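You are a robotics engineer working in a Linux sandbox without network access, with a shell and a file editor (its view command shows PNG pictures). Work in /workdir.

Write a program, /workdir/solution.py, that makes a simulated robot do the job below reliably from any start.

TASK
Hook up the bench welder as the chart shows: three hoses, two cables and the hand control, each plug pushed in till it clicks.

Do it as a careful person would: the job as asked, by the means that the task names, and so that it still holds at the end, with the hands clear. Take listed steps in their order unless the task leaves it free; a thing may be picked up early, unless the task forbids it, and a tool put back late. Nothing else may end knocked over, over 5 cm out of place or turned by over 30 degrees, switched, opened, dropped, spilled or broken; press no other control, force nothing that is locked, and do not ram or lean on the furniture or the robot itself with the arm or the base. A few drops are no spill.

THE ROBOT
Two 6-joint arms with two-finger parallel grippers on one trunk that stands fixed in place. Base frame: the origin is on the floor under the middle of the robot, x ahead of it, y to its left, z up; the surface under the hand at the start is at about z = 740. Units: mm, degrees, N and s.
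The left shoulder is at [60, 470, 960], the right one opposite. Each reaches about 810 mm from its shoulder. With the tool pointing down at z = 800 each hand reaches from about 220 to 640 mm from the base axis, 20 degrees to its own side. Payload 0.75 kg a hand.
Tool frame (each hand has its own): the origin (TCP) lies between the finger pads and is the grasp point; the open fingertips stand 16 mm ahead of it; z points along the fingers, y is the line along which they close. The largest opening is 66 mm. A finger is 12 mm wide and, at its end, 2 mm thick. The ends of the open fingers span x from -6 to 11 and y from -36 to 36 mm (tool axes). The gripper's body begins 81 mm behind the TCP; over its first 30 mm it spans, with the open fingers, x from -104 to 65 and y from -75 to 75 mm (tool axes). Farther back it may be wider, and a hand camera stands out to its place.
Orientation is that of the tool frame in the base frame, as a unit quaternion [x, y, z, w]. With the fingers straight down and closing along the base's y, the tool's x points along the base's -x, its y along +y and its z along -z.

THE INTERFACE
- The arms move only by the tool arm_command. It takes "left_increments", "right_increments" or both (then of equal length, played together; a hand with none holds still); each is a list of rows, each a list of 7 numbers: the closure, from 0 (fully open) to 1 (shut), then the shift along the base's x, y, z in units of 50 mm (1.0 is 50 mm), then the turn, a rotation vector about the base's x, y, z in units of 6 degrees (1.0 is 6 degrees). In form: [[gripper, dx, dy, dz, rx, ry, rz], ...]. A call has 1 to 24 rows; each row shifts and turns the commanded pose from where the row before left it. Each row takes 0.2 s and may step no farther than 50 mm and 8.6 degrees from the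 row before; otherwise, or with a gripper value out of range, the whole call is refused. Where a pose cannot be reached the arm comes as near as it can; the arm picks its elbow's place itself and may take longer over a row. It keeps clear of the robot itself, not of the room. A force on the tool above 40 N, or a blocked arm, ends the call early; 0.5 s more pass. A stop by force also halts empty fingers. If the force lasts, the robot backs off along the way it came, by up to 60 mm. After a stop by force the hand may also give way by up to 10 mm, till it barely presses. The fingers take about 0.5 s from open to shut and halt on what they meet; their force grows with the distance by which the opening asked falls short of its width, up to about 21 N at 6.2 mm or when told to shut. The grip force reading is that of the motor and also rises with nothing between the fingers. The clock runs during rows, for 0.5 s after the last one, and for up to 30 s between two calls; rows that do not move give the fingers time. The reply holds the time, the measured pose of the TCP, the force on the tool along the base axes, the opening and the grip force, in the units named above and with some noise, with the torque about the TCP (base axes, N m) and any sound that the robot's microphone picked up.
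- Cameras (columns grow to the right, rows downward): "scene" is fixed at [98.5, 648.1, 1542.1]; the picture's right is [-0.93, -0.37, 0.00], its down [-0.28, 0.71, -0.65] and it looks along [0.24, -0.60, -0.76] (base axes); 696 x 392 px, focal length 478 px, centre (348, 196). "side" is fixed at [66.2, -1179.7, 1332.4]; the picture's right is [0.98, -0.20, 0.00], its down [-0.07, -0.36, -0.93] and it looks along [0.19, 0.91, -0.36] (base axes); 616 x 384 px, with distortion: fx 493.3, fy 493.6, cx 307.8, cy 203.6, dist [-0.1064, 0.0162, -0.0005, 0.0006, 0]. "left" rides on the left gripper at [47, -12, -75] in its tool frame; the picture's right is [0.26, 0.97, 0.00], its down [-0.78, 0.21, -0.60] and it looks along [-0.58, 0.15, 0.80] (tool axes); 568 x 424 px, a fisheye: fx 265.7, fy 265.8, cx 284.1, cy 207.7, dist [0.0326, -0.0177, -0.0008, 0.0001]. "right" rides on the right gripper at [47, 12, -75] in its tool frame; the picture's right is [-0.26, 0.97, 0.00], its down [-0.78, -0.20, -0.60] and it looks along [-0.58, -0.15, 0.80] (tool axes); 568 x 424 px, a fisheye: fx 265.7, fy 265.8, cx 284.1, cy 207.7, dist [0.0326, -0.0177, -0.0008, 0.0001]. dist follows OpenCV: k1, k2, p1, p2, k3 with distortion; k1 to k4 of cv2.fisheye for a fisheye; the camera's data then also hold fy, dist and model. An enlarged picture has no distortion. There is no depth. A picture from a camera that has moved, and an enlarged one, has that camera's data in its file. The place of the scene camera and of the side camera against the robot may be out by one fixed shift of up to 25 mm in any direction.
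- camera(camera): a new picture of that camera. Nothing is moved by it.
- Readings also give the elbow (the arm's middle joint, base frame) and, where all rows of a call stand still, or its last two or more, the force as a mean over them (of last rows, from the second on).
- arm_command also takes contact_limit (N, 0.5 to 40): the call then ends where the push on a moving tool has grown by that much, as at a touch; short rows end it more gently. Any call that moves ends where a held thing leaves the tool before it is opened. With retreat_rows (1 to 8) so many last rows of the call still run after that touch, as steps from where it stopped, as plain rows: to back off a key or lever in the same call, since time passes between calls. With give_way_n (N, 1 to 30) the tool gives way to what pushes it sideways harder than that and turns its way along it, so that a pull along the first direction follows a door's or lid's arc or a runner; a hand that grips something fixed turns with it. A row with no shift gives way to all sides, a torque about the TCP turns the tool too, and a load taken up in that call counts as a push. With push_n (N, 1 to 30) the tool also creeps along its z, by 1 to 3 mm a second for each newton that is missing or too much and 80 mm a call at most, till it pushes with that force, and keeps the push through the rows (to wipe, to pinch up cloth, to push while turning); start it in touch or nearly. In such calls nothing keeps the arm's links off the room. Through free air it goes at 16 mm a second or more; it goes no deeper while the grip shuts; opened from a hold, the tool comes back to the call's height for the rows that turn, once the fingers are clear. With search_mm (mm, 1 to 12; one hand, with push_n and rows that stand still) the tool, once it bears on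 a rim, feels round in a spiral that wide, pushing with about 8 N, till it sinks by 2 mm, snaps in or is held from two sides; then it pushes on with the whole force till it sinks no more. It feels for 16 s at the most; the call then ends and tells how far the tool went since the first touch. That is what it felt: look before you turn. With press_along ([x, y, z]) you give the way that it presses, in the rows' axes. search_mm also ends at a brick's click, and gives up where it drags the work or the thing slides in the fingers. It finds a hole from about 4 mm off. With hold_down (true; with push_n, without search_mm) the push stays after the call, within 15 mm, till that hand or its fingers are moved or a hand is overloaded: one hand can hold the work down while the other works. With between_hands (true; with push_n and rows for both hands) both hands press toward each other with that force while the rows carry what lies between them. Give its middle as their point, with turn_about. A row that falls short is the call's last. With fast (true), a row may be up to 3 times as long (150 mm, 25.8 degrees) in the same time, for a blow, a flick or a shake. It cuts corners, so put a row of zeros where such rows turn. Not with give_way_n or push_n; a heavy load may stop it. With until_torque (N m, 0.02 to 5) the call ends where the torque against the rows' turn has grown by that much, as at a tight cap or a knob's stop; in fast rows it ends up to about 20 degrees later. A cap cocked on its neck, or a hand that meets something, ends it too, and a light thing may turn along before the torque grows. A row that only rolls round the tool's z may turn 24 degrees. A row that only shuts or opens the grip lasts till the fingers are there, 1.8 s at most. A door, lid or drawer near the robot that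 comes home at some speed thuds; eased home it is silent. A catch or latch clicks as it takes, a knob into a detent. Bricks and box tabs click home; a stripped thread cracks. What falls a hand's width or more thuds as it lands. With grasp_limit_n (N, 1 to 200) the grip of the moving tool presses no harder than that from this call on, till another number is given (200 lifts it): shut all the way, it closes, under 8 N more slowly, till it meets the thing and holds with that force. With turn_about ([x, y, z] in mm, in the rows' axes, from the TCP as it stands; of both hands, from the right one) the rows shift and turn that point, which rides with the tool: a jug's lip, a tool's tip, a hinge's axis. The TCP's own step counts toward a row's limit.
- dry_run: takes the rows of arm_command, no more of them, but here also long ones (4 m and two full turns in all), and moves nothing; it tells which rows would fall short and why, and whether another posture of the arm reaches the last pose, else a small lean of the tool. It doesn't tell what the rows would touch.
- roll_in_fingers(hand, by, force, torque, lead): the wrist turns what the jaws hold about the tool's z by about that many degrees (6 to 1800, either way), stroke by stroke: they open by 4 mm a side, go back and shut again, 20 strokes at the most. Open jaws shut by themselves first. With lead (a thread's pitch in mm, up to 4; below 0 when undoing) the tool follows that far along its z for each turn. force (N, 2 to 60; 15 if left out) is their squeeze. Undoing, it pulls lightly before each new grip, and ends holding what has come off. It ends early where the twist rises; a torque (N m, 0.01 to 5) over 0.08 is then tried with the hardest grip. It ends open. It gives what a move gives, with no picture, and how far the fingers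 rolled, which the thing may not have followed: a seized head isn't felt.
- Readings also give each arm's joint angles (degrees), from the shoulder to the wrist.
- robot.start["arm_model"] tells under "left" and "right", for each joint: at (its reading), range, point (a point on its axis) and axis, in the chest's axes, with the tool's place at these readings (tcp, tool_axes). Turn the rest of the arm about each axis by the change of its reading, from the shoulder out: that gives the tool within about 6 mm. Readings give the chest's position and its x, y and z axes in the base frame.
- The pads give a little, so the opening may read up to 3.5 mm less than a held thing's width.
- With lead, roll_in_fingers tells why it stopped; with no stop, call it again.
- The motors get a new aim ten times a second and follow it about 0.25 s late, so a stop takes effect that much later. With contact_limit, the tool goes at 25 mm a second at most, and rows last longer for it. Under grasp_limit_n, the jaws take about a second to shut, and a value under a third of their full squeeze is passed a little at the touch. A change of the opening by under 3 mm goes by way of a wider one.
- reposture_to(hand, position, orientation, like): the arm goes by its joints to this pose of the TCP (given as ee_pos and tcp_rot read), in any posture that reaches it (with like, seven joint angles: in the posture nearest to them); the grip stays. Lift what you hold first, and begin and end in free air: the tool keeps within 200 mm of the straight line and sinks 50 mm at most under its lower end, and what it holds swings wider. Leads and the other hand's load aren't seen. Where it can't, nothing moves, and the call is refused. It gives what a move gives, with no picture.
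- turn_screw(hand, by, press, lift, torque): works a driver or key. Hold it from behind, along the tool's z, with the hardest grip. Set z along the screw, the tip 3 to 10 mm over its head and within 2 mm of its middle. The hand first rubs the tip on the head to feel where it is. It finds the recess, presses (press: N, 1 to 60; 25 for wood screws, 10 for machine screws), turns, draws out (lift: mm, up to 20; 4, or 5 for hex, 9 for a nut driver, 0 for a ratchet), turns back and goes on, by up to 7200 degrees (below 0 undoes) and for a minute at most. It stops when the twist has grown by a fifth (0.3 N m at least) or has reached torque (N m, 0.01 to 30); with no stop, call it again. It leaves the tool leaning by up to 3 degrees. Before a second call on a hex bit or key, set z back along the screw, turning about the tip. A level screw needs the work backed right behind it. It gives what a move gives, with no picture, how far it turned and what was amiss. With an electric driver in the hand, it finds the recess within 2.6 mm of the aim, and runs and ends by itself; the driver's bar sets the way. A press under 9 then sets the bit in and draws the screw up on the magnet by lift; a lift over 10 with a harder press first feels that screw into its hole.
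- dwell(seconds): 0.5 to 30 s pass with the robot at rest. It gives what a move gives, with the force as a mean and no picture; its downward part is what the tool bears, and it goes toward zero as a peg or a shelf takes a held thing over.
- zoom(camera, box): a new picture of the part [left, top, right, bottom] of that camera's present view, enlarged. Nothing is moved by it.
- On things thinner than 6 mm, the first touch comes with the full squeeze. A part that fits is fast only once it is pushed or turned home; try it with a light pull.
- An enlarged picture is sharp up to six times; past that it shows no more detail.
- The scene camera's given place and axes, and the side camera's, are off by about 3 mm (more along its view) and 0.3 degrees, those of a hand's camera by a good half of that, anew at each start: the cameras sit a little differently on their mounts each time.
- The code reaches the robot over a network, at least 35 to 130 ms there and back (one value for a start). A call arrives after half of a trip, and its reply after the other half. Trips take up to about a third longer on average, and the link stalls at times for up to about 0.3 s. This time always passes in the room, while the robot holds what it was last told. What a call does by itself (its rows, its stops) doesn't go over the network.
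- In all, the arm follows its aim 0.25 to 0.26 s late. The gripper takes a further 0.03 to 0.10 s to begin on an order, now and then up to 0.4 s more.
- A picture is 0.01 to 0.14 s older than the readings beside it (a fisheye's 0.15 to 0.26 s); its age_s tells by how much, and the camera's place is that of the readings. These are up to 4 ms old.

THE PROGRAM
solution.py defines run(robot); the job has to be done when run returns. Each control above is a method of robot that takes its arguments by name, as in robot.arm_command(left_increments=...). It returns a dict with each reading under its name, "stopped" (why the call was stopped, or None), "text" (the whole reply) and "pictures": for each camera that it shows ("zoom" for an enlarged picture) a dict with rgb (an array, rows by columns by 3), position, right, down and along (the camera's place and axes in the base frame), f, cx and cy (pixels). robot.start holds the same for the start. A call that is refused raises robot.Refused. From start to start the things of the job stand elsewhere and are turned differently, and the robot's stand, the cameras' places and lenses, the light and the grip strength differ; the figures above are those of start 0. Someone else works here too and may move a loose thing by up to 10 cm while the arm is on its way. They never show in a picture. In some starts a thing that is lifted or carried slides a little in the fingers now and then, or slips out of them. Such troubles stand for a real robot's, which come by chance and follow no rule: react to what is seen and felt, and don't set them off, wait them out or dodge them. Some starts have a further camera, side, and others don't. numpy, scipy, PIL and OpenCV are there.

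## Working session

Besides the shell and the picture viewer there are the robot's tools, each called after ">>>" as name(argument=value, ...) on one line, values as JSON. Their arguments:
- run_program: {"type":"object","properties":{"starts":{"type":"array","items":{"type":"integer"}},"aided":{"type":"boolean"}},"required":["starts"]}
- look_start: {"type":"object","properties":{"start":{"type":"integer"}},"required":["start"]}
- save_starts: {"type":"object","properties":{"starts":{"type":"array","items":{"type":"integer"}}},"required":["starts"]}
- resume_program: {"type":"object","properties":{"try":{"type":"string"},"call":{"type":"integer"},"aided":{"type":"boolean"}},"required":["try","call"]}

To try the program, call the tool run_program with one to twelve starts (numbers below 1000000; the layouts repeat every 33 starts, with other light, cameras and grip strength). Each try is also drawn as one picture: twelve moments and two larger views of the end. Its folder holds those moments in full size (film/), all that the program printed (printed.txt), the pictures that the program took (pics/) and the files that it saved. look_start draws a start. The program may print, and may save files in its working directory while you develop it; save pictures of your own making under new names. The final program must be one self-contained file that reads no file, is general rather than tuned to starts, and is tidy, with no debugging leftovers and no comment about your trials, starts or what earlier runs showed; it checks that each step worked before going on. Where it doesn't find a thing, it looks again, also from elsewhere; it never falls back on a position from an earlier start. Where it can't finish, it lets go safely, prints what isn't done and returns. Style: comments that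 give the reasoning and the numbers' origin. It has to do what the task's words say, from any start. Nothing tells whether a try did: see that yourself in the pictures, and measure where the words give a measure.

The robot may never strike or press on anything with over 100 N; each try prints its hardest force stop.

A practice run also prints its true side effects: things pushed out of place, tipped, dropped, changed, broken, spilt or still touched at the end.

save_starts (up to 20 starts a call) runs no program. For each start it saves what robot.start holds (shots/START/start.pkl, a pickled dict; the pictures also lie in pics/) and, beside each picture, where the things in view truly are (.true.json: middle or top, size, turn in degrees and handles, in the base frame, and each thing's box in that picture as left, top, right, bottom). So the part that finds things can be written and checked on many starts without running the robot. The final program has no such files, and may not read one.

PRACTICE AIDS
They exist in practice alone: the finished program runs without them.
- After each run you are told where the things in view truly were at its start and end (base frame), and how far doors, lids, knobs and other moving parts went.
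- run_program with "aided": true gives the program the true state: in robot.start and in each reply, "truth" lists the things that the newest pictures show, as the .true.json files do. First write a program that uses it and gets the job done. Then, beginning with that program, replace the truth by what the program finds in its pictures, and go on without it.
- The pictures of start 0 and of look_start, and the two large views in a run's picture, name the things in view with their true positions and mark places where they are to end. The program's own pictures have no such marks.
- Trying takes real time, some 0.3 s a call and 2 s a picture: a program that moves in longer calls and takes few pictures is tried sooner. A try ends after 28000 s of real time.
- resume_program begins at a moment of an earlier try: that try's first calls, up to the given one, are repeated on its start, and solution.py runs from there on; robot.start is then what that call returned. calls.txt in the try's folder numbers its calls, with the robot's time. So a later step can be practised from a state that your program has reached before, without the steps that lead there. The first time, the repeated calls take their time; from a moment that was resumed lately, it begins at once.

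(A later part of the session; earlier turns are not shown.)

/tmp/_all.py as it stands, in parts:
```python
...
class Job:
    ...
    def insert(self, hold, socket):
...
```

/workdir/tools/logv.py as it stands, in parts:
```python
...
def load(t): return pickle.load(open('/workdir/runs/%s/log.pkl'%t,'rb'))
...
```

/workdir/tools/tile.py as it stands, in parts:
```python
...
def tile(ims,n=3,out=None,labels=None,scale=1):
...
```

```bash
cd /workdir && cat src/f_plug.py src/g_find.py
```

```text
# ---------------------------------------------------------------------------
# A plug is a solid of revolution.  Its pose is the middle of its body's front
# face and the axis towards the pin's tip.
# ---------------------------------------------------------------------------
class Shape:
    def __init__(self, pin, pin_radius, body, radius, sleeve_radii, lead_radius, sleeve=9.0, bevel=1.5, nose=1.2):
        self.pin, self.pin_radius, self.body, self.radius = pin, pin_radius, body, radius
        end = -body - sleeve
        self.length = pin - end
        self.profile = np.array([
            (pin, pin_radius - nose), (pin - nose, pin_radius), (0, pin_radius), (0, radius),
            (bevel - body, radius), (-body, radius - bevel), (-body, sleeve_radii[0]),
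            (end, sleeve_radii[1]), (end, lead_radius), (end - 60, lead_radius + 2)])

    def outline(self, eye):
        """Points of the edges that show from eye (in the plug's axes, x to the tip), their tangents,
        and the number of the profile's corner that each belongs to (plus a half along the flanks)."""
        points, tangents, parts = [], [], []
        for k, (s, r) in enumerate(self.profile[:-2]):
            a = np.linspace(0, 2 * np.pi, int(6 * r) + 8, endpoint=False)
            points.append(np.c_[np.full_like(a, s), r * np.cos(a), r * np.sin(a)])
            tangents.append(np.c_[0 * a, -np.sin(a), np.cos(a)])
            parts.append(np.full_like(a, k))
        for k in (1, 3, 6):
            (s0, r0), (s1, r1) = self.profile[k:k + 2]
            slope = (r1 - r0) / (s1 - s0)
            grazing = (r0 + slope * (eye[0] - s0)) / np.hypot(eye[1], eye[2])
            t = np.linspace(0.1, 0.9, int((s0 - s1) / 1.5))[:, None]
            for side in (-1, 1) if abs(grazing) < 1 else ():
                a = np.arctan2(eye[2], eye[1]) + side * np.arccos(grazing)
                p0, p1 = (np.array([s, r * np.cos(a), r * np.sin(a)]) for s, r in self.profile[k:k + 2])
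                points.append(p0 + t * (p1 - p0))
                tangents.append(np.tile(unit(p1 - p0), (len(t), 1)))
                parts.append(np.full(len(t), k + 0.5))
        points, tangents, parts = map(np.concatenate, (points, tangents, parts))
        ray = points[:, None] + np.linspace(0.6, 70, 90)[:, None] * unit(eye - points)[:, None]
        solid = np.interp(-ray[..., 0], -self.profile[:, 0] + 1e-6 * np.arange(10), self.profile[:, 1], 0, 0)
        seen = (np.hypot(ray[..., 1], ray[..., 2]) > solid - 0.03).all(1)
        return points[seen], tangents[seen], parts[seen]


def plug_axes(axis):
    side = unit(np.cross(UP, axis))
    return np.c_[axis, side, np.cross(axis, side)]


def moved(front, axis, change, pivot):
    """The pose after a change (along, sideways, up in mm; yaw, pitch in degrees) about a point of the axis."""
    axes = plug_axes(axis)
    change = np.asarray(change, float)
    new_axis = unit(axis + np.tan(np.radians(change[..., 3:5])) @ axes[:, 1:].T)
    return front + pivot * axis + change[..., :3] @ axes.T - pivot * new_axis, new_axis


def drawn(view, points, front, axis):
    """The pixels of points given in the plug's axes, for one pose or an array of them."""
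    side = unit(np.cross(UP, axis))
    axes = np.stack([axis, side, np.cross(axis, side)], -2)
    return view.project(front[..., None, :] + points @ axes)


def normals_of(view, points, tangents, front, axis):
    pixels = drawn(view, points, front, axis)
    along = unit(drawn(view, points + 0.1 * tangents, front, axis) - pixels)
    return pixels, along[:, ::-1] * [1, -1]



def fit_plug(view, shape, front, axis, spread):
    """The pose near the given one whose outline the picture's edges bear out best.

    spread is the doubt about each of the five changes of `moved`.
    Returns the pose and the share of the outline that has an edge."""
    pivot = -shape.body / 2
    scale = view.f / np.linalg.norm(front + pivot * axis - view.place)       # pixels per mm
    spread = np.asarray(spread, float)
    change = np.zeros(5)

    def outline():
        pose = moved(front, axis, change, pivot)
        points, tangents, _ = shape.outline((view.place - pose[0]) @ plug_axes(pose[1]))
        pixels, normals = normals_of(view, points, tangents, *pose)
        keep = view.shows(pixels)
        keep |= keep.sum() < 10
        return points[keep], pixels[keep], normals[keep]

    # First a scatter of trial poses that narrows round the best, on edges that get sharper with it.
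    for share in (1.0, 0.5, 0.3, 0.15):
        points, _, normals = outline()
        trials = change + share * spread * SCATTER
        blur = float(np.clip(round(0.3 * share * scale * spread[:3].max()), 1, 6))
        contrast = view.contrast(drawn(view, points, *moved(front, axis, trials, pivot)), normals, blur)
        change = trials[np.argmax(np.minimum(contrast, 0.3).mean(1) - 0.001 * ((trials / spread) ** 2).sum(1))]
    # Then least squares on the nearest edges.  A dozen facets stand in for each circle: 0.1 mm of scatter.
    noise = 0.4 + 0.1 * scale
    for reach in noise * np.array([5, 4, 3, 2.5, 2.5]):
        points, pixels, normals = outline()
        gaps, strength = seek_edges(view, pixels, normals, reach, 1.0)
        steps = drawn(view, points, *moved(front, axis, change + 0.01 * np.eye(5), pivot))
        slopes = ((steps - pixels) * normals).sum(-1).T / 0.01
        step = np.zeros(5)
        for _ in range(4):
            # Neighbouring points err alike, so each counts for a quarter.
            weight = 0.25 * np.minimum(strength / 0.12, 1) ** 2 / (noise ** 2 + (gaps - slopes @ step) ** 2)
            step = np.linalg.solve(slopes.T * weight @ slopes + np.diag(spread ** -2.0),
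                                   slopes.T * weight @ gaps - change / spread ** 2)
        change = change + step
    support = np.mean((strength > 0.05) & (np.abs(gaps - slopes @ step) < 1.3 * noise))
    return (*moved(front, axis, change, pivot), support)


# ---------------------------------------------------------------------------
# Finding plugs on the table.  A tint is (red over green, blue over green,
# brightness), in logarithms and against the table's, which takes out the light.
# ---------------------------------------------------------------------------
TINTS = {'red': (0.9, 0.15, -0.1), 'blue': (-0.46, 0.74, 0.0), 'green': (-0.68, -0.26, -0.1),
         'yellow': (0.1, -0.86, 0.15), 'black': (-0.07, 0.2, -0.55), 'grey': (-0.11, 0.23, 0.25),
         'brass': (0.11, -0.44, -0.1)}
# The plugs' sizes as close pictures give them; the body's radius is the mean one of its twelve facets.
WATER_PLUG = Shape(pin=16, pin_radius=3.5, body=32, radius=7.87, sleeve_radii=(4.8, 4.1), lead_radius=3.0)
CABLE_PLUG = Shape(pin=18, pin_radius=4.5, body=42, radius=10.82, sleeve_radii=(6.6, 4.3), lead_radius=3.5)
SHAPES = {'red': WATER_PLUG, 'blue': WATER_PLUG, 'black': CABLE_PLUG, 'yellow': CABLE_PLUG,
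          'green': Shape(pin=16, pin_radius=2.75, body=30, radius=7.37, sleeve_radii=(4.5, 4.0), lead_radius=3.0),
          'grey': Shape(pin=12, pin_radius=5.5, body=30, radius=8.85, sleeve_radii=(5.4, 3.6), lead_radius=2.5)}


def tints_of(view):
    red, green, blue = np.moveaxis(np.log(view.smooth + 14.0), -1, 0)
    tints = np.dstack([red - green, blue - green, (red + green + blue) / 3])
    tints[..., :2] -= np.median(tints[:len(tints) // 2, :, :2], (0, 1))     # the upper half is mostly table
    bare = np.float32(np.linalg.norm(tints[..., :2], axis=-1) < 0.08) + 1e-4
    # The hand shades the table unevenly, so brightness is taken against the bare table close by.
    tints[..., 2] -= cv2.GaussianBlur(bare * tints[..., 2], (0, 0), 25) / cv2.GaussianBlur(bare, (0, 0), 25)
    return tints


def likeness(tints, colour):
    tint = np.array(TINTS[colour])
    width = 0.02 + 0.36 * np.linalg.norm(tint[:2])
    widths = (width, width, 0.35 if colour in ('black', 'grey') else 0.7)
    return np.float32(np.exp(-0.5 * (((tints - tint) / widths) ** 2).sum(-1)))


def find_plugs(view, colour, allowed):
    """The poses (front, axis) and scores of the plugs of a colour that lie where allowed(points) holds."""
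    shape, tints = SHAPES[colour], tints_of(view)
    body, pin, sleeve = (likeness(tints, c) * (view.covered == 0)
                         for c in (colour, 'grey' if colour == 'grey' else 'brass', 'black'))
    grid = np.mgrid[-350:350:2.5, -350:350:2.5].reshape(2, -1).T + view.place[:2]
    middles = np.c_[grid, np.full(len(grid), TABLE + shape.radius)]
    pixels = view.project(middles)
    middles = middles[view.shows(pixels, 8) & (sample(body, pixels) > 0.4) & allowed(middles)][:, None]
    if not len(middles):
        return []
    half, yaws, scores = shape.body / 2, np.arange(-180, 180, 7.5), []
    for yaw in yaws:
        axis, ray = heading(yaw), unit(middles - view.place)
        across = unit(np.cross(axis, ray))
        # The body's ends hide so much of the pin or the sleeve beyond them.
        lean = ray @ axis / np.linalg.norm(np.cross(axis, ray), axis=-1)

        def mean(image, alongs, sides, shift=0.0):
            s, t = (a.reshape(-1, 1) for a in np.meshgrid(alongs, sides))
            return sample(image, view.project(middles + (s + np.reshape(shift, (-1, 1, 1))) * axis + t * across)).mean(1)

        hidden = np.clip(shape.radius * lean, 0, shape.pin - 1)
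        scores.append(mean(body, np.linspace(-0.6, 0.9, 5) * half, np.array([-0.65, 0.65]) * shape.radius)
                      - mean(body, np.linspace(-0.8, 0.8, 4) * half, np.array([-1.4, 1.4]) * shape.radius)
                      + 0.4 * mean(pin, half + shape.pin * np.array([0.4, 0.6]), [0], 0.5 * hidden)
                      - 0.4 * mean(body, [half + 3], np.array([-0.9, 0.9]) * shape.radius, 0.5 * hidden)
                      + 0.3 * mean(sleeve, [-half - 3, -half - 6], [-2, 2]))
    scores, found = np.array(scores), []
    while scores.max() > 0.75:
        k, i = np.unravel_index(scores.argmax(), scores.shape)
        found.append((middles[i, 0] + half * heading(yaws[k]), heading(yaws[k]), scores[k, i]))
        scores[:, np.linalg.norm(middles - middles[i], axis=-1)[:, 0] < shape.body] = 0
    return found
```

```bash
cd /workdir && cat src/a_kin.py src/b_arm.py src/c_view.py
```

```text
import copy

import cv2
import numpy as np
from scipy.spatial.transform import Rotation

# ---------------------------------------------------------------------------
# Kinematics.  Lengths (mm) and ranges (degrees) are those of the arm_model.
# ---------------------------------------------------------------------------
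HANDS = ('left', 'right')
SENSE = {'left': -1.0, 'right': 1.0}      # the arms' roll joints turn in mirrored senses
SHOULDER = {'left': np.array([60.0, 470.0, 960.0]), 'right': np.array([60.0, -470.0, 960.0])}
UPPER_ARM = np.array([59.5, 0.0, 300.0])
FOREARM = 300.0
WRIST_TO_TCP = 199.7
JOINT_LOW = np.array([-175.0, -104.0, 2.0, -175.0, -105.0, -175.0])
JOINT_HIGH = np.array([175.0, 70.0, 178.0, 175.0, 126.0, 175.0])
UP = np.array([0.0, 0.0, 1.0])


def rot_x(deg):
    c, s = np.cos(np.radians(deg)), np.sin(np.radians(deg))
    return np.array([[1, 0, 0], [0, c, -s], [0, s, c]])


def rot_y(deg):
    c, s = np.cos(np.radians(deg)), np.sin(np.radians(deg))
    return np.array([[c, 0, s], [0, 1, 0], [-s, 0, c]])


def rot_z(deg):
    c, s = np.cos(np.radians(deg)), np.sin(np.radians(deg))
    return np.array([[c, -s, 0], [s, c, 0], [0, 0, 1]])


def turn(rotvec_deg):
    return cv2.Rodrigues(np.radians(np.asarray(rotvec_deg, float)))[0]


def turn_between(r_from, r_to):
    return Rotation.from_matrix(r_to @ r_from.T).as_rotvec(degrees=True)


def unit(v):
    return v / np.linalg.norm(v, axis=-1, keepdims=True)


def heading(yaw):
    return rot_z(yaw)[:, 0]


def yaw_of(v):
    return np.degrees(np.arctan2(v[1], v[0]))


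def wrap(deg):
    return (deg + 180.0) % 360.0 - 180.0


def tool_axes(yaw, pitch, roll=0.0):
    """Fingers down, then leaned forward by pitch, rolled about the heading, turned by yaw.

    The hand camera then rides on the near side and looks ahead past the fingers."""
    return rot_z(yaw) @ rot_x(roll) @ rot_y(-pitch) @ np.diag([-1.0, 1.0, -1.0])


def forward(hand, q):
    """The TCP's place and axes for six joint angles."""
    s = SENSE[hand]
    r = rot_z(s * q[0]) @ rot_y(q[1])
    p = SHOULDER[hand] + r @ UPPER_ARM
    r = r @ rot_y(q[2])
    p = p + FOREARM * r[:, 2]
    r = r @ rot_z(s * q[3]) @ rot_y(q[4]) @ rot_z(s * q[5])
    return p + WRIST_TO_TCP * r[:, 2], r


def place_wrist(hand, wrist):
    """The three big joints that bring the wrist's centre to a point (nan out of reach)."""
    w = wrist - SHOULDER[hand]
    out, span = np.hypot(w[0], w[1]), np.linalg.norm(w)
    upper = np.linalg.norm(UPPER_ARM)
    crank = np.degrees(np.arctan2(UPPER_ARM[0], UPPER_ARM[2]))
    if not abs(upper - FOREARM) < span < upper + FOREARM:
        return np.full(3, np.nan)
    elbow = np.degrees(np.arccos((span ** 2 - upper ** 2 - FOREARM ** 2) / (2 * upper * FOREARM)))
    lift = np.degrees(np.arccos((span ** 2 + upper ** 2 - FOREARM ** 2) / (2 * upper * span)))
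    return np.array([SENSE[hand] * yaw_of(w), np.degrees(np.arctan2(out, w[2])) - lift - crank, elbow + crank])


def inverse(hand, p, r, bend=-1.0):
    """Joint angles for a pose.  bend is the sign of the wrist's pitch joint: -1 (hand bent up
    from the forearm) covers all the work at the bench within the joints' ranges."""
    s = SENSE[hand]
    big = place_wrist(hand, p - WRIST_TO_TCP * r[:, 2])
    m = (rot_z(s * big[0]) @ rot_y(big[1] + big[2])).T @ r
    wrist = np.degrees([s * np.arctan2(bend * m[1, 2], bend * m[0, 2]), bend * np.arccos(np.clip(m[2, 2], -1, 1)),
                        s * np.arctan2(bend * m[2, 1], -bend * m[2, 0])])
    return np.r_[big, wrist]


def bring_point(hand, q, point, goal):
    """q with its three big joints changed so that a point of the tool lies at goal."""
    q = np.array(q, float)
    for _ in range(8):
        p, r = forward(hand, q)
        miss = goal - p - r @ point
        if np.linalg.norm(miss) < 0.01:
            break
        columns = []
        for step in 0.01 * np.eye(6)[:3]:
            p2, r2 = forward(hand, q + step)
            columns.append((p2 - p + (r2 - r) @ point) / 0.01)
        q[:3] += np.clip(np.linalg.lstsq(np.array(columns).T, miss, rcond=None)[0], -15, 15)
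    return q


def joint_margin(q):
    """Degrees to the nearest end of a joint's range (-inf out of reach)."""
    return np.min(np.minimum(q - JOINT_LOW, JOINT_HIGH - q)) if np.isfinite(q).all() else -np.inf


# ---------------------------------------------------------------------------
# One arm.  Its joints are soft and stick, so each trails its command by
#     lag = sag + (way it last turned) * play.
# Both terms are learnt from every move (a Kalman filter for each joint) and are
# added to the next command.  The readings are the motors': the true angles are
# the readings plus an offset that the cameras find (see Bench).
# ---------------------------------------------------------------------------
TCP = np.zeros(3)
FULL_OPENING = 66.0
AIM_SCATTER = np.array([0.14, 0.13, 0.12, 0.5, 0.2, 0.5])
GIVE = np.array([0.8, 0.21, 0.2, 0.9, 0.4, 1.0])       # degrees that each joint yields per N m


class Setback(Exception):
    """A step didn't work out; the plug in hand is tried anew."""


class Arm:
    def __init__(self, robot, hand):
        self.robot, self.hand = robot, hand
        self.offset = np.zeros(6)
        self.closure = 0.0
        self.sounds = []
        self.way = np.zeros(6)
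        self.lag = np.array([[0.0, 0.17], [-0.7, 0.5], [-0.3, 0.4], [0.0, 0.35], [0.0, 0.25], [0.0, 0.25]])
        self.lag_cov = np.tile(np.diag([0.4 ** 2, 0.08 ** 2]), (6, 1, 1))
        self.read(robot.start)
        self.aim = self.q.copy()
        first = robot.start['pictures'][hand]
        p, r = forward(hand, self.q)
        axes = Rotation.from_matrix(np.c_[first['right'], first['down'], first['along']]).as_matrix()
        self.mount = r.T @ (first['position'] - p), r.T @ axes
        self.mount_error = np.zeros(6)
        self.lens = first['f'], np.array([first['cx'], first['cy']]), np.array(first['rgb'].shape[1::-1])

    def read(self, reply):
        """Takes the readings; the TCP's place is finer than the rounded angles, so it refines them."""
        hand = self.hand
        angles = np.delete(np.array(reply[hand + '_joint angles'], float), 2)
        self.q = bring_point(hand, angles, TCP, np.array(reply[hand + '_ee_pos'], float))
        self.opening = reply[hand + '_opening']
        self.force = np.array(reply.get(hand + '_mean force', reply[hand + '_contact_force']))
        self.stopped = reply['stopped']
        if reply.get('heard'):
            self.sounds.append(str(reply['heard']))

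    def pose(self):
        """The TCP's true place and axes, as well as they are known."""
        return forward(self.hand, self.q + self.offset)

    def where(self, point=TCP):
        p, r = self.pose()
        return p + r @ point

    def camera(self, q):
        """The true place and axes of the hand's camera at the readings q."""
        p, r = forward(self.hand, q + self.offset)
        return p + r @ (self.mount[0] + self.mount_error[:3]), r @ turn(self.mount_error[3:]) @ self.mount[1]

    def fingers(self):
        """The corners of the two wedge-shaped fingers, first the one on the camera's side."""
        p, r = self.pose()
        wedge = np.array([(x, y + self.opening / 2 + 0.5, z) for xs, ys, z in
                          (((-6, 10.5), (0, 3), 16), ((-12, 18), (2, 28), -45)) for x in xs for y in ys])
        return [p + wedge * [1, side * SENSE[self.hand], 1] @ r.T for side in (1, -1)]

    def picture(self, points, masked=2):
        """An enlarged picture that takes in the given points, as far as they lie within 42 degrees of its axis."""
        place, axes = self.camera(self.q)
        f, centre, size = self.lens
        c = (points - place) @ axes
        pixels = f * np.arctan2(np.hypot(c[:, 0], c[:, 1]), c[:, 2])[:, None] * unit(c[:, :2])
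        pixels = np.clip(centre + np.clip(pixels, -195, 195), 0, size)
        low = np.minimum(pixels.min(0), size - 100)
        box = [int(v) for v in (*low, *np.maximum(pixels.max(0), low + 100))]
        view = View(self.robot.zoom(camera=self.hand, box=box)['pictures']['zoom'], place, axes)
        for finger in self.fingers()[:masked]:
            view.cover(finger)
        dev_picture(self, view)  #DEV
        return view

    def play_rows(self, aims, still):
        """Commands a series of joint angles, one row each, and then holds the last for so many rows."""
        aims = list(aims) + [aims[-1]] * still
        while aims:
            rows, (p0, r0) = [], forward(self.hand, self.aim)
            for p, r in (forward(self.hand, aim) for aim in aims[:24]):
                rows.append([self.closure, *map(float, (p - p0) / 50), *map(float, turn_between(r0, r) / 6)])
                p0, r0 = p, r
            self.read(self.robot.arm_command(**{self.hand + '_increments': rows}))
            self.aim = self.q.copy() if self.stopped else aims[:24][-1]       # a stop commands the measured pose
            if self.stopped:
                raise Setback('the arm was stopped')
            aims = aims[24:]

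    def aim_for(self, goal, start):
        """The command that brings the joints from start to goal."""
        change = goal - start
        # A joint with next to nothing to do is parked inside its play, where it sticks.
        self.way = np.where(np.abs(change) > 0.4 * AIM_SCATTER, np.sign(change), 0.0)
        return goal + self.lag[:, 0] + self.way * self.lag[:, 1]

    def follow(self, path, speed=10.0, still=1, free=True):
        """Goes through a list of joint readings at speed mm a row; free says that nothing will be touched."""
        start, aims = self.q.copy(), [self.aim]
        for last, goal in zip([start] + path, path):
            aims += self.line(aims[-1], self.aim_for(goal, last), speed)
        self.play_rows(aims[1:], still)
        if free:
            self.learn(np.abs(self.q - start).max())

    def relax(self):
        """Stays where it is, but stops pressing."""
        self.follow([self.q], 25.0, free=False)

    def press(self, goal, point, forces):
        """Goes for the readings goal and, at a point of the tool, pushes with each of the forces in turn.

        The waist is four times as soft as the elbow, so merely aiming too deep would push askew
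        and jam a pin.  Instead each joint's aim leads by what it yields under its share of the force."""
        places = np.array([[p + r @ point for p, r in (forward(self.hand, goal + self.offset + k * step) for k in (0, 1))]
                           for step in 0.01 * np.eye(6)])
        levers = (places[:, 1] - places[:, 0]) / 1000 / np.radians(0.01)
        unloaded, aims = self.aim_for(goal, self.q), [self.aim]
        for force in forces:
            aims += self.line(aims[-1], unloaded + GIVE * (levers @ force), 12.0)
        self.play_rows(aims[1:], 2)

    def line(self, q0, q1, speed):
        """Rows from q0 to q1: the wrist's joints turn evenly, which is safe near its singularity."""
        (p0, r0), (p1, r1) = forward(self.hand, q0), forward(self.hand, q1)
        count = int(max(np.linalg.norm(p1 - p0) / speed, np.linalg.norm(turn_between(r0, r1)) / 6,
                        np.abs(q1 - q0).max() / 10)) + 1
        while True:
            aims = [bring_point(self.hand, q0 + t * (q1 - q0), TCP, p0 + t * (p1 - p0))
                    for t in np.arange(1, count) / count] + [q1]
            axes = [r0] + [forward(self.hand, q)[1] for q in aims]
            if max(np.linalg.norm(turn_between(a, b)) for a, b in zip(axes, axes[1:])) < 8 or count > 99:
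                return aims
            count += 1 + count // 4

    def learn(self, travel):
        self.lag_cov[:, 0, 0] += (0.01 * travel) ** 2 + 0.01 ** 2      # the sag changes with the posture
        self.lag_cov[:, 1, 1] += (0.002 * travel) ** 2
        for i in np.flatnonzero(self.way * (np.abs(self.aim - self.q) < 3)):
            h = np.array([1.0, self.way[i]])
            gain = self.lag_cov[i] @ h / (h @ self.lag_cov[i] @ h + AIM_SCATTER[i] ** 2)
            self.lag[i] += gain * (self.aim[i] - self.q[i] - h @ self.lag[i])
            self.lag_cov[i] -= np.outer(gain, h @ self.lag_cov[i])
        self.lag[:, 1] = np.clip(self.lag[:, 1], 0.1, 1.2)

    def joints_for(self, goal, axes, point=TCP):
        """The readings at which a point of the tool truly lies at goal."""
        return inverse(self.hand, goal - axes @ point, axes) - self.offset

    def nudge(self, goal, axes, speed=10.0, free=True):
        self.follow([self.joints_for(goal, axes)], speed, free=free)

    def grip(self, opening):
        self.closure = float(np.clip(1 - opening / FULL_OPENING, 0, 1))
        self.play_rows([self.aim], 3)

    def reposture(self, q):
        """To the readings q by the robot's own joint move, which also makes the commanded pose known."""
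        p, r = forward(self.hand, q)
        like = [float(a) for a in np.insert(q, 2, 0.0)]
        self.read(self.robot.reposture_to(hand=self.hand, position=p.tolist(), like=like,
                                          orientation=Rotation.from_matrix(r).as_quat().tolist()))
        self.aim = self.q.copy() if self.stopped else q.copy()

# ---------------------------------------------------------------------------
# Pictures.  Only enlarged ones are used: they are free of distortion.
# ---------------------------------------------------------------------------
SCATTER = np.vstack([np.zeros(5), np.random.default_rng(0).normal(size=(1200, 5))])     # trial changes of a pose


class View:
    """A picture and the place and axes (right, down, along) of the camera that took it."""

    def __init__(self, picture, place, axes):
        self.rgb = np.asarray(picture['rgb'], np.float32)
        self.smooth = cv2.GaussianBlur(self.rgb, (0, 0), 0.7)
        self.f = picture['f']
        self.centre = np.array([picture['cx'], picture['cy']]) - 0.5      # as array indices
        self.place, self.axes = place, axes
        self.covered = np.zeros(self.rgb.shape[:2], np.uint8)
        self._slopes = {}

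    def within(self, origin, axes):
        """The same picture, with places counted in another frame."""
        view = copy.copy(self)
        view.place, view.axes = (self.place - origin) @ axes, axes.T @ self.axes
        return view

    def cover(self, points):
        """Masks what lies behind the convex body that has these corners."""
        hull = cv2.convexHull(np.int32(self.project(points).clip(-9999, 9999)))
        cv2.fillConvexPoly(self.covered, hull, 1)
        cv2.polylines(self.covered, [hull], True, 1, 5)

    def project(self, points):
        c = (points - self.place) @ self.axes
        return self.centre + self.f * c[..., :2] / np.maximum(c[..., 2:], 1e-3)

    def rays(self, pixels):
        """Directions in the camera's own axes."""
        return np.concatenate([(pixels - self.centre) / self.f, np.ones(pixels.shape[:-1] + (1,))], -1)

    def shows(self, pixels, margin=2):
        size = np.array(self.rgb.shape[1::-1])
        return ((pixels >= margin) & (pixels <= size - 1 - margin)).all(-1) & (sample(self.covered, pixels) == 0)

    def slopes(self, blur):
        """The gradients of the colours' logarithms, so that edges count alike in shade and light."""
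        if blur not in self._slopes:
            smooth = np.log(cv2.GaussianBlur(self.rgb, (0, 0), blur) + 14.0)
            self._slopes[blur] = [cv2.Scharr(smooth, -1, *d) * (2.5 * blur / 32) for d in ((1, 0), (0, 1))]
        return self._slopes[blur]

    def contrast(self, pixels, normals, blur):
        """The strength of an edge across each normal, less what runs the other way."""
        gx, gy = (sample(g, pixels) for g in self.slopes(blur))
        across = np.linalg.norm(gx * normals[..., :1] + gy * normals[..., 1:], axis=-1)
        along = np.linalg.norm(gy * normals[..., :1] - gx * normals[..., 1:], axis=-1)
        return np.maximum(across - along, 0)


def sample(image, pixels):
    """Interpolated values at any array of pixel places."""
    flat = np.clip(pixels.reshape(-1, 2), -9, 9999).astype(np.float32)
    padded = np.concatenate([flat, np.zeros((-len(flat) % 512, 2), np.float32)]).reshape(-1, 512, 2)
    values = cv2.remap(image, padded, None, cv2.INTER_LINEAR, borderMode=cv2.BORDER_REPLICATE)
    return values.reshape((-1,) + image.shape[2:])[:len(flat)].reshape(pixels.shape[:-1] + image.shape[2:])


def seek_edges(view, pixels, normals, reach, blur):
    """For each pixel, the distance along its normal to the likeliest edge, and that edge's strength."""
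    steps = np.linspace(-reach, reach, 25)
    strength = view.contrast(pixels[:, None] + steps[:, None] * normals[:, None], normals[:, None], blur)
    peak = np.zeros_like(strength, bool)
    peak[:, 1:-1] = (strength[:, 1:-1] >= strength[:, :-2]) & (strength[:, 1:-1] > strength[:, 2:])
    best = np.argmax(peak * np.sqrt(strength) * np.exp(-(steps / reach) ** 2), 1).clip(1, len(steps) - 2)
    rows = np.arange(len(pixels))
    before, at, after = (strength[rows, best + k] for k in (-1, 0, 1))
    shift = np.clip(0.5 * (after - before) / np.maximum(2 * at - before - after, 1e-6), -1, 1)
    return steps[best] + shift * (steps[1] - steps[0]), at * peak[rows, best] * view.shows(pixels)
```

```bash
cd /workdir && cat src/e_bench.py src/h_hold.py src/x_dev.py; cat tools/tr.sh tools/logv.py tools/pics.py
```

```text
# ---------------------------------------------------------------------------
# The bench: where the four units stand.  The rings also serve to calibrate the
# arms, so the units' poses, the joints' offsets and the cameras' mounts are
# fitted together to all the rings seen so far.
# ---------------------------------------------------------------------------
# Each unit's width with its feet, the spacing of its sockets, and those from left to right as its panel names them.
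UNITS = {
    'water cooler': (156.0, 62.0, [('RETURN', 'red'), ('SUPPLY', 'blue')]),
    'torch block': (290.0, 60.0, [('COLD', 'blue'), ('HOT', 'red'), ('POWER', 'grey'), ('GAS', 'green')]),
    'welder': (236.0, 58.0, [('GAS', 'green'), ('MINUS', 'grey'), ('REMOTE', 'wide'), ('PLUS', 'grey')]),
    'earth block': (130.0, 0.0, [('WORK', 'grey')]),
}
OFFSET_SD = np.array([1.5, 1.5, 1.5, 2.0, 2.0, 4.0])       # the readings are out by 2 to 6 degrees in all
MOUNT_SD = np.array([1.7, 1.7, 1.7, 0.2, 0.2, 0.2])        # a good half of 3 mm and 0.3 degrees
SLACK_SD = np.full(6, 0.15)                                # the part of the offsets that changes with the posture


class Unit:
    def __init__(self, name, width, spacing, sockets):
        self.name, self.width, self.spacing = name, width, spacing
        self.pose = None                                   # x, y of the middle of its sockets, and yaw
        self.sockets = [Socket(self, label, kind, ((len(sockets) - 1) / 2 - k) * spacing)
                        for k, (label, kind) in enumerate(sockets)]


class Socket:
    def __init__(self, owner, label, kind, shift):
        self.unit, self.label, self.kind, self.shift = owner, label, kind, shift

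    def __str__(self):
        return f"the {self.unit.name}'s {self.label} socket"

    @property
    def inward(self):
        return heading(self.unit.pose[2])

    @property
    def place(self):
        x, y, yaw = self.unit.pose
        return np.array([x, y, SOCKET_HEIGHT]) + self.shift * heading(yaw + 90)


class Sighting:
    """The rings of one picture."""

    def __init__(self, arm, rings):
        self.arm, self.q, self.rings = arm, arm.q.copy(), rings
        self.slack = np.zeros(6)

    def place_of(self, ring):
        place, axes = self.arm.camera(self.q + self.slack)
        return place + axes @ ring.middle

    def misfit(self):
        """The rims' errors in units of their scatter."""
        place, axes = self.arm.camera(self.q + self.slack)
        errors = []
        for ring in self.rings:
            if ring.socket:
                gaps = plane_gaps(ring.planes, (ring.socket.place - place) @ axes, ring.socket.inward @ axes)
                # Blur widens or narrows a whole rim alike, so its mean gap counts for little.
                errors.append((gaps - 0.9 * gaps.mean()) * ring.pixels_per_mm / 0.3)
        return np.concatenate(errors)


class Bench:
    def __init__(self, arms):
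        self.arms = arms
        self.units = {name: Unit(name, *row) for name, row in UNITS.items()}
        self.sightings = []

    def socket(self, name, label):
        return next(socket for socket in self.units[name].sockets if socket.label == label)

    def sockets(self):
        """The sockets whose places are known."""
        return [socket for u in self.units.values() if u.pose is not None for socket in u.sockets]

    def clearance(self, points):
        """How far each point lies in front of the units or beside them, seen from above."""
        gaps = [np.maximum(-c[:, 0], np.abs(c[:, 1]) - u.width / 2) for u in self.units.values() if u.pose is not None
                for c in [(points - u.pose * [1, 1, 0]) @ rot_z(u.pose[2])]]
        return np.min(gaps, 0) if gaps else np.full(len(points), np.inf)

    def note(self, arm, view):
        """Adds the rings that a picture shows."""
        sighting = Sighting(arm, find_rings(view))
        sighting.rings = [r for r in sighting.rings if abs(sighting.place_of(r)[2] - SOCKET_HEIGHT) < 45]
        self.sightings.append(sighting)
        self.name_pairs(sighting)
        self.adjust()
        if self.name_singles():
            self.adjust()

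    def name_pairs(self, sighting):
        """Two rings side by side tell which they are: no pair of kinds occurs twice."""
        rings = sorted(sighting.rings, key=lambda ring: -sighting.place_of(ring)[1])
        for left, right in zip(rings, rings[1:]):
            gap = sighting.place_of(left) - sighting.place_of(right)
            for u in self.units.values():
                for a, b in zip(u.sockets, u.sockets[1:]):
                    if (a.kind, b.kind) == (left.kind, right.kind) and abs(gap[1] - u.spacing) < 9 and abs(gap[0]) < 35:
                        left.socket, right.socket = a, b
                        if u.pose is None:
                            u.pose = sighting.place_of(left) * [1, 1, 0] - [0, a.shift, 0]

    def name_singles(self):
        """Names lone rings by the units already placed; the lone grey one right of the welder is WORK."""
        welder, earth = self.units['welder'], self.units['earth block']
        named = False
        for sighting in self.sightings:
            for ring in (r for r in sighting.rings if not r.socket):
                place = sighting.place_of(ring)
                if earth.pose is None and welder.pose is not None and ring.kind == 'grey':
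                    if place[1] < welder.sockets[-1].place[1] - 50:
                        earth.pose = place * [1, 1, 0]
                for socket in self.sockets():
                    if socket.kind == ring.kind and np.linalg.norm((socket.place - place) * [0.5, 1, 0.5]) < 20:
                        ring.socket, named = socket, True
        return named

    def adjust(self):
        """Gauss-Newton steps on all the unknowns, which are changed in place."""
        sightings = [s for s in self.sightings if any(ring.socket for ring in s.rings)]
        blocks = [(a.offset, OFFSET_SD) for a in self.arms] + [(a.mount_error, MOUNT_SD) for a in self.arms]
        blocks += [(u.pose, np.array([1e4, 1e4, 15.0])) for u in self.units.values() if u.pose is not None]
        blocks += [(s.slack, SLACK_SD) for s in sightings]
        ends = np.cumsum([len(values) for values, _ in blocks])
        index = {id(values): np.arange(end - len(values), end) for (values, _), end in zip(blocks, ends)}
        prior = np.concatenate([sd ** -2.0 for _, sd in blocks])
        for _ in range(8):
            normal, pull = np.diag(prior), -prior * np.concatenate([values for values, _ in blocks])
            for s in sightings:
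                used = [s.arm.offset, s.arm.mount_error, s.slack]
                used += [u.pose for u in {ring.socket.unit for ring in s.rings if ring.socket}]
                misfit, rows = s.misfit(), []
                for values in used:
                    for k in range(len(values)):
                        values[k] += 1e-3
                        rows.append((s.misfit() - misfit) / 1e-3)
                        values[k] -= 1e-3
                rows, at = np.array(rows), np.concatenate([index[id(values)] for values in used])
                normal[np.ix_(at, at)] += rows @ rows.T
                pull[at] -= rows @ misfit
            step = np.linalg.solve(normal, pull)
            for values, _ in blocks:
                values += step[index[id(values)]]
            if np.abs(step).max() < 0.3:
                break


# ---------------------------------------------------------------------------
# A plug in the hand, and bringing it home.
# ---------------------------------------------------------------------------
# The fingers lean 42 degrees: with less the gripper's body meets a tall panel, with more the camera meets the table.
PITCH = 42.0
LEVEL = tool_axes(0, PITCH)
FINGER_DROP = 20.0        # the fingertips' lowest corner under the TCP at that lean
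FINGER_REACH = 15.5       # and their foremost corner ahead of it
ENTERED = 4.3             # a pin that is caught on the hole's edge reads up to 3.3 mm deep


def box_round(middle, half):
    return middle + np.array([(i, j, k) for i in (-1, 0, 1) for j in (-1, 0, 1) for k in (-1, 1)]) * half


class Hold:
    """A plug in the fingers.  Its pose is counted in the hand's level frame: the TCP, with the axes
    that are the base's when the tool has the axes LEVEL."""

    def __init__(self, arm, shape, front, axis):
        self.arm, self.shape = arm, shape
        origin, axes = self.frame()
        # Shutting the fingers centres the plug between them and lines it up with them.
        self.front, self.axis = (front - origin) @ axes * [1, 0, 1], unit(axis @ axes * [1, 0, 1])

    def frame(self):
        p, r = self.arm.pose()
        return p, r @ LEVEL.T

    @property
    def tip(self):
        """The pin's tip in the tool's axes."""
        return (self.front + self.shape.pin * self.axis) @ LEVEL

    def feel(self):
        if abs(self.arm.opening - 2 * self.shape.radius + 1.0) > 2.0:       # the pads give by about 1 mm
            raise Setback('the fingers do not hold the plug')

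    def axes_for(self, socket, roll):
        """The tool's axes that point the plug into a socket."""
        return plug_axes(socket.inward) @ rot_x(roll) @ plug_axes(self.axis).T @ LEVEL

    def measure(self, ring, spread):
        """Fits the plug's pose to a new picture, which is returned with the plug and the fingers masked."""
        self.feel()
        origin, axes = self.frame()
        body = origin + axes @ (self.front - 0.7 * self.shape.body * self.axis)
        view = self.arm.picture(np.vstack([box_round(body, [4, 19, 19]), box_round(ring, [1, 20, 22])]), masked=1)
        # The second, wider search is for a plug that has slid or tipped in the fingers.
        near, far = (fit_plug(view.within(origin, axes), self.shape, self.front, self.axis, doubt)
                     for doubt in (spread, [6, 1, 4, 1, 10]))
        trace('   fits', near[0], near[1] * 57.3, near[2], far[0], far[1] * 57.3, far[2])  #DEV
        self.front, self.axis, support = far if far[2] > near[2] + 0.06 else near
        dev_plug(view.within(origin, axes), self.shape, self.front, self.axis, support)  #DEV
        # Tipped by over 9 degrees, or held too near its front, it would bring the hand against the panel.
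        if support < 0.42 or abs(self.axis[2]) > 0.16 or self.front[0] < FINGER_REACH + 1:
            raise Setback('the plug lies badly in the fingers')
        rims = [(s, *(r * c)) for s, r in self.shape.profile[:6] for c in circle(16)]
        view.cover(origin + (self.front + rims @ plug_axes(self.axis).T) @ axes.T)
        view.cover(self.arm.fingers()[1])
        return view


class Entry:
    """The way of a held plug into its socket.  Places are those of the pin's tip, counted from the
    middle of the hole: inward, sideways and up."""

    def __init__(self, hold, socket, roll):
        self.hold, self.arm, self.socket, self.roll = hold, hold.arm, socket, roll
        self.hole, self.axes = socket.place, plug_axes(socket.inward)

    def joints(self, *place):
        return self.arm.joints_for(self.hole + self.axes @ place, self.hold.axes_for(self.socket, self.roll), self.hold.tip)

    def tip(self):
        return (self.arm.where(self.hold.tip) - self.hole) @ self.axes

    def press(self, place, force, wiggle=0.0):
        """Pushes with a force; a wiggle of so many N goes once round it to free a pin that has caught."""
        round_it = [force + wiggle * np.r_[0, c] for c in circle(12)] if wiggle else []
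        self.arm.press(self.joints(*place), self.hold.tip, [self.axes @ f for f in [force, *round_it, force]])
        self.hold.feel()

    def sight(self, plug_doubt, ring_doubt):
        """Measures the plug and the ring in one picture, so that the camera's own errors cancel."""
        view = self.hold.measure(self.hole, plug_doubt)
        hole, rim = fit_ring(view, self.hole, self.socket.inward, ring_doubt)
        dev_ring(view, hole, self.socket.inward, rim)  #DEV
        trace('   ring', (hole - self.socket.place) @ self.axes, rim, 'tip', self.tip())  #DEV
        if rim > 0.12:
            self.hole = hole
        return rim > 0.12

    def enter(self):
        """Sets the pin into the hole, which takes it from 1.5 mm off."""
        arm = self.arm
        for tried, off in enumerate([(0, 0), (0, 0), (0, 0.8), (0, -0.8), (0.8, 0), (-0.8, 0)]):
            # From 20 mm out all joints go on one way, which takes up their play and tells their lag.
            arm.follow([self.joints(-20, 0, 0)], free=not tried)
            arm.follow([self.joints(-11, 0, 0)], still=2)
            self.sight([0.7, 0.4, 0.7, 0.7, 1.5], [0.5, 1, 1])
            for depth in (-7, -3.5):
                arm.follow([self.joints(depth, *off)])
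            near = self.tip()  #DEV
            for force, wiggle in ((4, 0), (5, 3)):
                self.press((4, *off), np.array([force, 0, 0]), wiggle)
                trace('enter', tried, wiggle, near, self.tip(), arm.force @ self.axes)  #DEV
                if self.tip()[0] > ENTERED:
                    return
                if self.tip()[0] < 1.5:           # flat on the ring: more force would only tip the plug
                    break
        raise Setback('the pin does not find the hole')

    def push(self):
        """Pushes ever harder till the latch clicks.  It takes some 12 N; the fingers slide at about 25."""
        arm, sideways = self.arm, np.zeros(2)
        arm.sounds.clear()
        for force in (4, 9, 14, 18, 21, 24):
            depth, *off = self.tip()
            sideways -= 3.0 * (off - np.clip(off, -0.8, 0.8))       # 3 N for each mm that the hand strays beyond the pin's play
            self.press((min(depth + 3, self.hold.shape.pin), 0, 0), np.r_[force, sideways], 4.0 * (force > 20))
            trace('push', force, sideways, self.tip() - [self.hold.shape.pin, 0, 0], arm.force @ self.axes, arm.sounds)  #DEV
            if arm.sounds:
                break
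        arm.relax()
        return any('snap' in sound for sound in arm.sounds)


import pickle, traceback, time
np.set_printoptions(precision=2, suppress=True, linewidth=250)
_D = dict(n=0, pics=[], im=None, calls=[], truth=None)


def _fmt(x):
    if isinstance(x, (float, np.floating)): return '%.2f' % x
    if isinstance(x, (list, tuple)): return '(' + ' '.join(_fmt(v) for v in x) + ')'
    return str(x)


def trace(*a):
    with open('trace.txt', 'a') as f: f.write('c%d p%d ' % (_D['n'], len(_D['pics']) - 1) + ' '.join(_fmt(x) for x in a) + '\n')


def _dots(px, col):
    im = _D['im']
    for p in px.reshape(-1, 2):
        if np.abs(p).max() < 5000: cv2.circle(im, (int(p[0] * 8), int(p[1] * 8)), 7, col, -1, cv2.LINE_AA, 3)
    cv2.imwrite('d%03d.jpg' % (len(_D['pics']) - 1), im)


def dev_picture(arm, view):
    _D['pics'].append(dict(n=_D['n'], hand=arm.hand, q=arm.q.copy(), opening=arm.opening, offset=arm.offset.copy(), mount=arm.mount,
                           mount_error=arm.mount_error.copy(), truth=_D['truth'], fits=[], covered=cv2.imencode('.png', view.covered)[1],
                           pic=dict(png=cv2.imencode('.png', view.rgb.astype(np.uint8))[1], f=view.f, cx=view.centre[0] + .5, cy=view.centre[1] + .5)))
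    _D['im'] = np.ascontiguousarray((255 * (view.rgb[..., ::-1] / 255) ** 0.75).astype(np.uint8))
    _dots(np.zeros((0, 2)), 0)


def dev_plug(view, shape, front, axis, support):
    A = plug_axes(axis); px = view.project(front + shape.outline((view.place - front) @ A)[0] @ A.T)
    _D['pics'][-1]['fits'].append(('plug', [k for k, v in SHAPES.items() if v is shape][0], view.place, view.axes, front, axis, support))
    cv2.putText(_D['im'], 'plug %.2f' % support, (400, 25), 0, 0.8, (0, 255, 255), 2)
    _dots(px[view.shows(px)], (255, 255, 0))


def dev_ring(view, middle, inward, rim):
    px = view.project(middle + RING * circle(90) @ np.array([np.cross(UP, inward), UP]))
    _D['pics'][-1]['fits'].append(('ring', view.place, view.axes, middle, inward, rim))
    cv2.putText(_D['im'], 'ring %.2f' % rim, (400, 55), 0, 0.8, (0, 255, 255), 2)
    _dots(np.vstack([px[view.shows(px)], view.project(middle)]), (255, 0, 255))


class _Spy:
    def __init__(self, robot): self._r = robot; self.start = robot.start; self.Refused = robot.Refused

    def __getattr__(self, name):
        def call(**k):
            r = getattr(self._r, name)(**k); _D['n'] += 1
            if r.get('truth'): _D['truth'] = r['truth']
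            _D['calls'].append((name, k, {a: b for a, b in r.items() if a not in ('pictures', 'text')}))
            if r.get('heard') or r.get('stopped'): trace('   EVENT', r.get('heard'), r.get('stopped'))
            return r
        return call


_run = run


def run(robot):
    try:
        _run(_Spy(robot))
    except Exception:
        trace(traceback.format_exc()); print('CRASH', traceback.format_exc()[-300:])
    finally:
        pickle.dump((_D['pics'], _D['calls']), open('log.pkl', 'wb'))
#!/bin/bash
# tr.sh try regex : compact trace
grep -E "$2" /workdir/runs/$1/trace.txt | sed -E 's/ +/ /g; s/\[ /[/g; s/ \]/]/g; s/\(\) None//; s/([0-9]\.[0-9])[0-9]/\1/g' | cut -c1-${3:-150}
from lib import *
def load(t): return pickle.load(open('/workdir/runs/%s/log.pkl'%t,'rb'))
def vw(P,i,final=True):
    l=P[i]; f=[p for p in P if p['hand']==l['hand']][-1] if final else l
    p,r=forward(l['hand'],l['q']+f['offset']); m=l['mount']; e=f['mount_error']
    pic=dict(l['pic'],rgb=cv2.imdecode(l['pic']['png'],1))
    v=View(pic,p+r@(m[0]+e[:3]),r@turn(e[3:])@m[1]); v.covered=cv2.imdecode(l['covered'],0); return v
import sys,cv2
sys.path.insert(0,'/workdir/tools')
from tile import tile
import glob
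d=glob.glob(f'/workdir/runs/*{sys.argv[1]}')[0]; ids=[]
for a in sys.argv[2].split(','):
    ids+=list(range(int(a.split('-')[0]),int(a.split('-')[-1])+1))
ims=[(i,cv2.imread(f'{d}/d{i:03d}.jpg')) for i in ids]; ims=[x for x in ims if x[1] is not None]
n=int(sys.argv[3]) if len(sys.argv)>3 else 5
tile([x[1] for x in ims],n,'/workdir/v/a.png',[x[0] for x in ims],min(1,1500/568/min(n,len(ims))))
```

```bash
cd /workdir && ls shots shots/13 shots/13/pics runs/027_start13 | head -80; cat tools/tile.py; cat tools/lib.py | head -40
```

```text
runs/027_start13:
calls.txt
d000.jpg
d001.jpg
d002.jpg
d003.jpg
d004.jpg
d005.jpg
d006.jpg
d007.jpg
d008.jpg
d009.jpg
d010.jpg
d011.jpg
d012.jpg
d013.jpg
d014.jpg
d015.jpg
d016.jpg
d017.jpg
d018.jpg
d019.jpg
d020.jpg
d021.jpg
d022.jpg
d023.jpg
d024.jpg
d025.jpg
d026.jpg
d027.jpg
d028.jpg
d029.jpg
d030.jpg
d031.jpg
d032.jpg
d033.jpg
d034.jpg
d035.jpg
d036.jpg
d037.jpg
d038.jpg
d039.jpg
d040.jpg
d041.jpg
d042.jpg
d043.jpg
d044.jpg
d045.jpg
d046.jpg
d047.jpg
d048.jpg
d049.jpg
d050.jpg
d051.jpg
d052.jpg
d053.jpg
d054.jpg
d055.jpg
d056.jpg
d057.jpg
d058.jpg
d059.jpg
d060.jpg
d061.jpg
d062.jpg
d063.jpg
d064.jpg
d065.jpg
d066.jpg
d067.jpg
d068.jpg
d069.jpg
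d070.jpg
d071.jpg
d072.jpg
d073.jpg
d074.jpg
d075.jpg
d076.jpg
d077.jpg
import sys, cv2, numpy as np, os
def tile(ims,n=3,out=None,labels=None,scale=1):
    if scale!=1: ims=[cv2.resize(i,None,fx=scale,fy=scale,interpolation=cv2.INTER_AREA if scale<1 else cv2.INTER_CUBIC) for i in ims]
    H=max(i.shape[0] for i in ims);W=max(i.shape[1] for i in ims)
    n=min(n,len(ims))
    o=np.zeros((H*((len(ims)+n-1)//n),W*n,3),np.uint8)
    for k,i in enumerate(ims):
        i=i.copy()
        if labels: cv2.putText(i,str(labels[k]),(5,18),0,0.6,(0,255,255),2)
        o[(k//n)*H:(k//n)*H+i.shape[0],(k%n)*W:(k%n)*W+i.shape[1]]=i
    if out: cv2.imwrite(out,o)
    return o
if __name__=='__main__':
    fs=sys.argv[3:]
    tile([cv2.imread(f) for f in fs],int(sys.argv[2]),sys.argv[1],[os.path.basename(f)[:-4] for f in fs])
import sys,glob,pickle,re
_src=''.join(open(f).read() for f in sorted(glob.glob('/workdir/src/[a-w]_*.py')))
exec(compile(_src,'/tmp/_all.py','exec')); open('/tmp/_all.py','w').write(_src)
np.set_printoptions(precision=2,suppress=True,linewidth=220)
from tile import tile
def u8(v): return np.ascontiguousarray(v.rgb[...,::-1].clip(0,255).astype(np.uint8))
def dots(im,px,col=(0,255,255),r=1):
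    for p in px.reshape(-1,2):
        if np.abs(p).max()<5000: cv2.circle(im,(int(p[0]*8),int(p[1]*8)),int(8*r),col,-1,cv2.LINE_AA,3)
    return im
def scat(x,y,label='',size=300):
    im=np.full((size,size,3),255,np.uint8); lo=np.array([min(x.min(),0),min(y.min(),0)]); hi=np.array([max(x.max(),0),max(y.max(),0)])
    f=lambda a,b:(int(10+(a-lo[0])/(hi[0]-lo[0])*(size-20)),int(size-10-(b-lo[1])/(hi[1]-lo[1])*(size-20)))
    cv2.line(im,f(0,lo[1]),f(0,hi[1]),(200,200,200)); cv2.line(im,f(lo[0],0),f(hi[0],0),(200,200,200))
    for a,b in zip(x,y): cv2.circle(im,f(a,b),1,(200,0,0),-1)
    cv2.putText(im,f'{label} x {lo[0]:.1f}..{hi[0]:.1f} y {lo[1]:.1f}..{hi[1]:.1f}',(3,12),0,.42,(0,0,0)); return im
```

```bash
cd /workdir && ls shots | tr '\n' ' '; ls shots/13 ; ls pics | head; ls runs/027_start13 | grep -v '^d[0-9]' ; ls runs/027_start13/film
```

```text
0 1 10 11 12 13 14 15 16 17 18 19 2 20 21 22 23 24 25 26 27 28 29 3 30 31 32 4 5 6 7 8 9 pics
start.pkl
calls.txt
film
film.png
log.pkl
pics
printed.txt
solution.py
trace.txt
00_0s.png
01_50s.png
02_89s.png
03_145s.png
04_206s.png
05_322s.png
06_454s.png
07_661s.png
08_781s.png
09_964s.png
10_1131s.png
11_1327s.png
```

```bash
cd /workdir && ls shots/pics | head -12; python3 - <<'E'
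import sys; sys.path.insert(0,'tools')
from tile import tile
import cv2,pickle
ims=[];ids=[3,13,16,19,20,22,24,26]
for s in ids:
    st=pickle.load(open(f'shots/{s}/start.pkl','rb'))
    im=st['pictures']['scene']['rgb'][...,::-1]
    ims.append(cv2.resize(im[60:330,60:640].copy(),None,fx=1.3,fy=1.3,interpolation=cv2.INTER_CUBIC))
tile(ims,2,'v/a.png',ids)
E
```

```text
ls: cannot access 'shots/pics': No such file or directory
```

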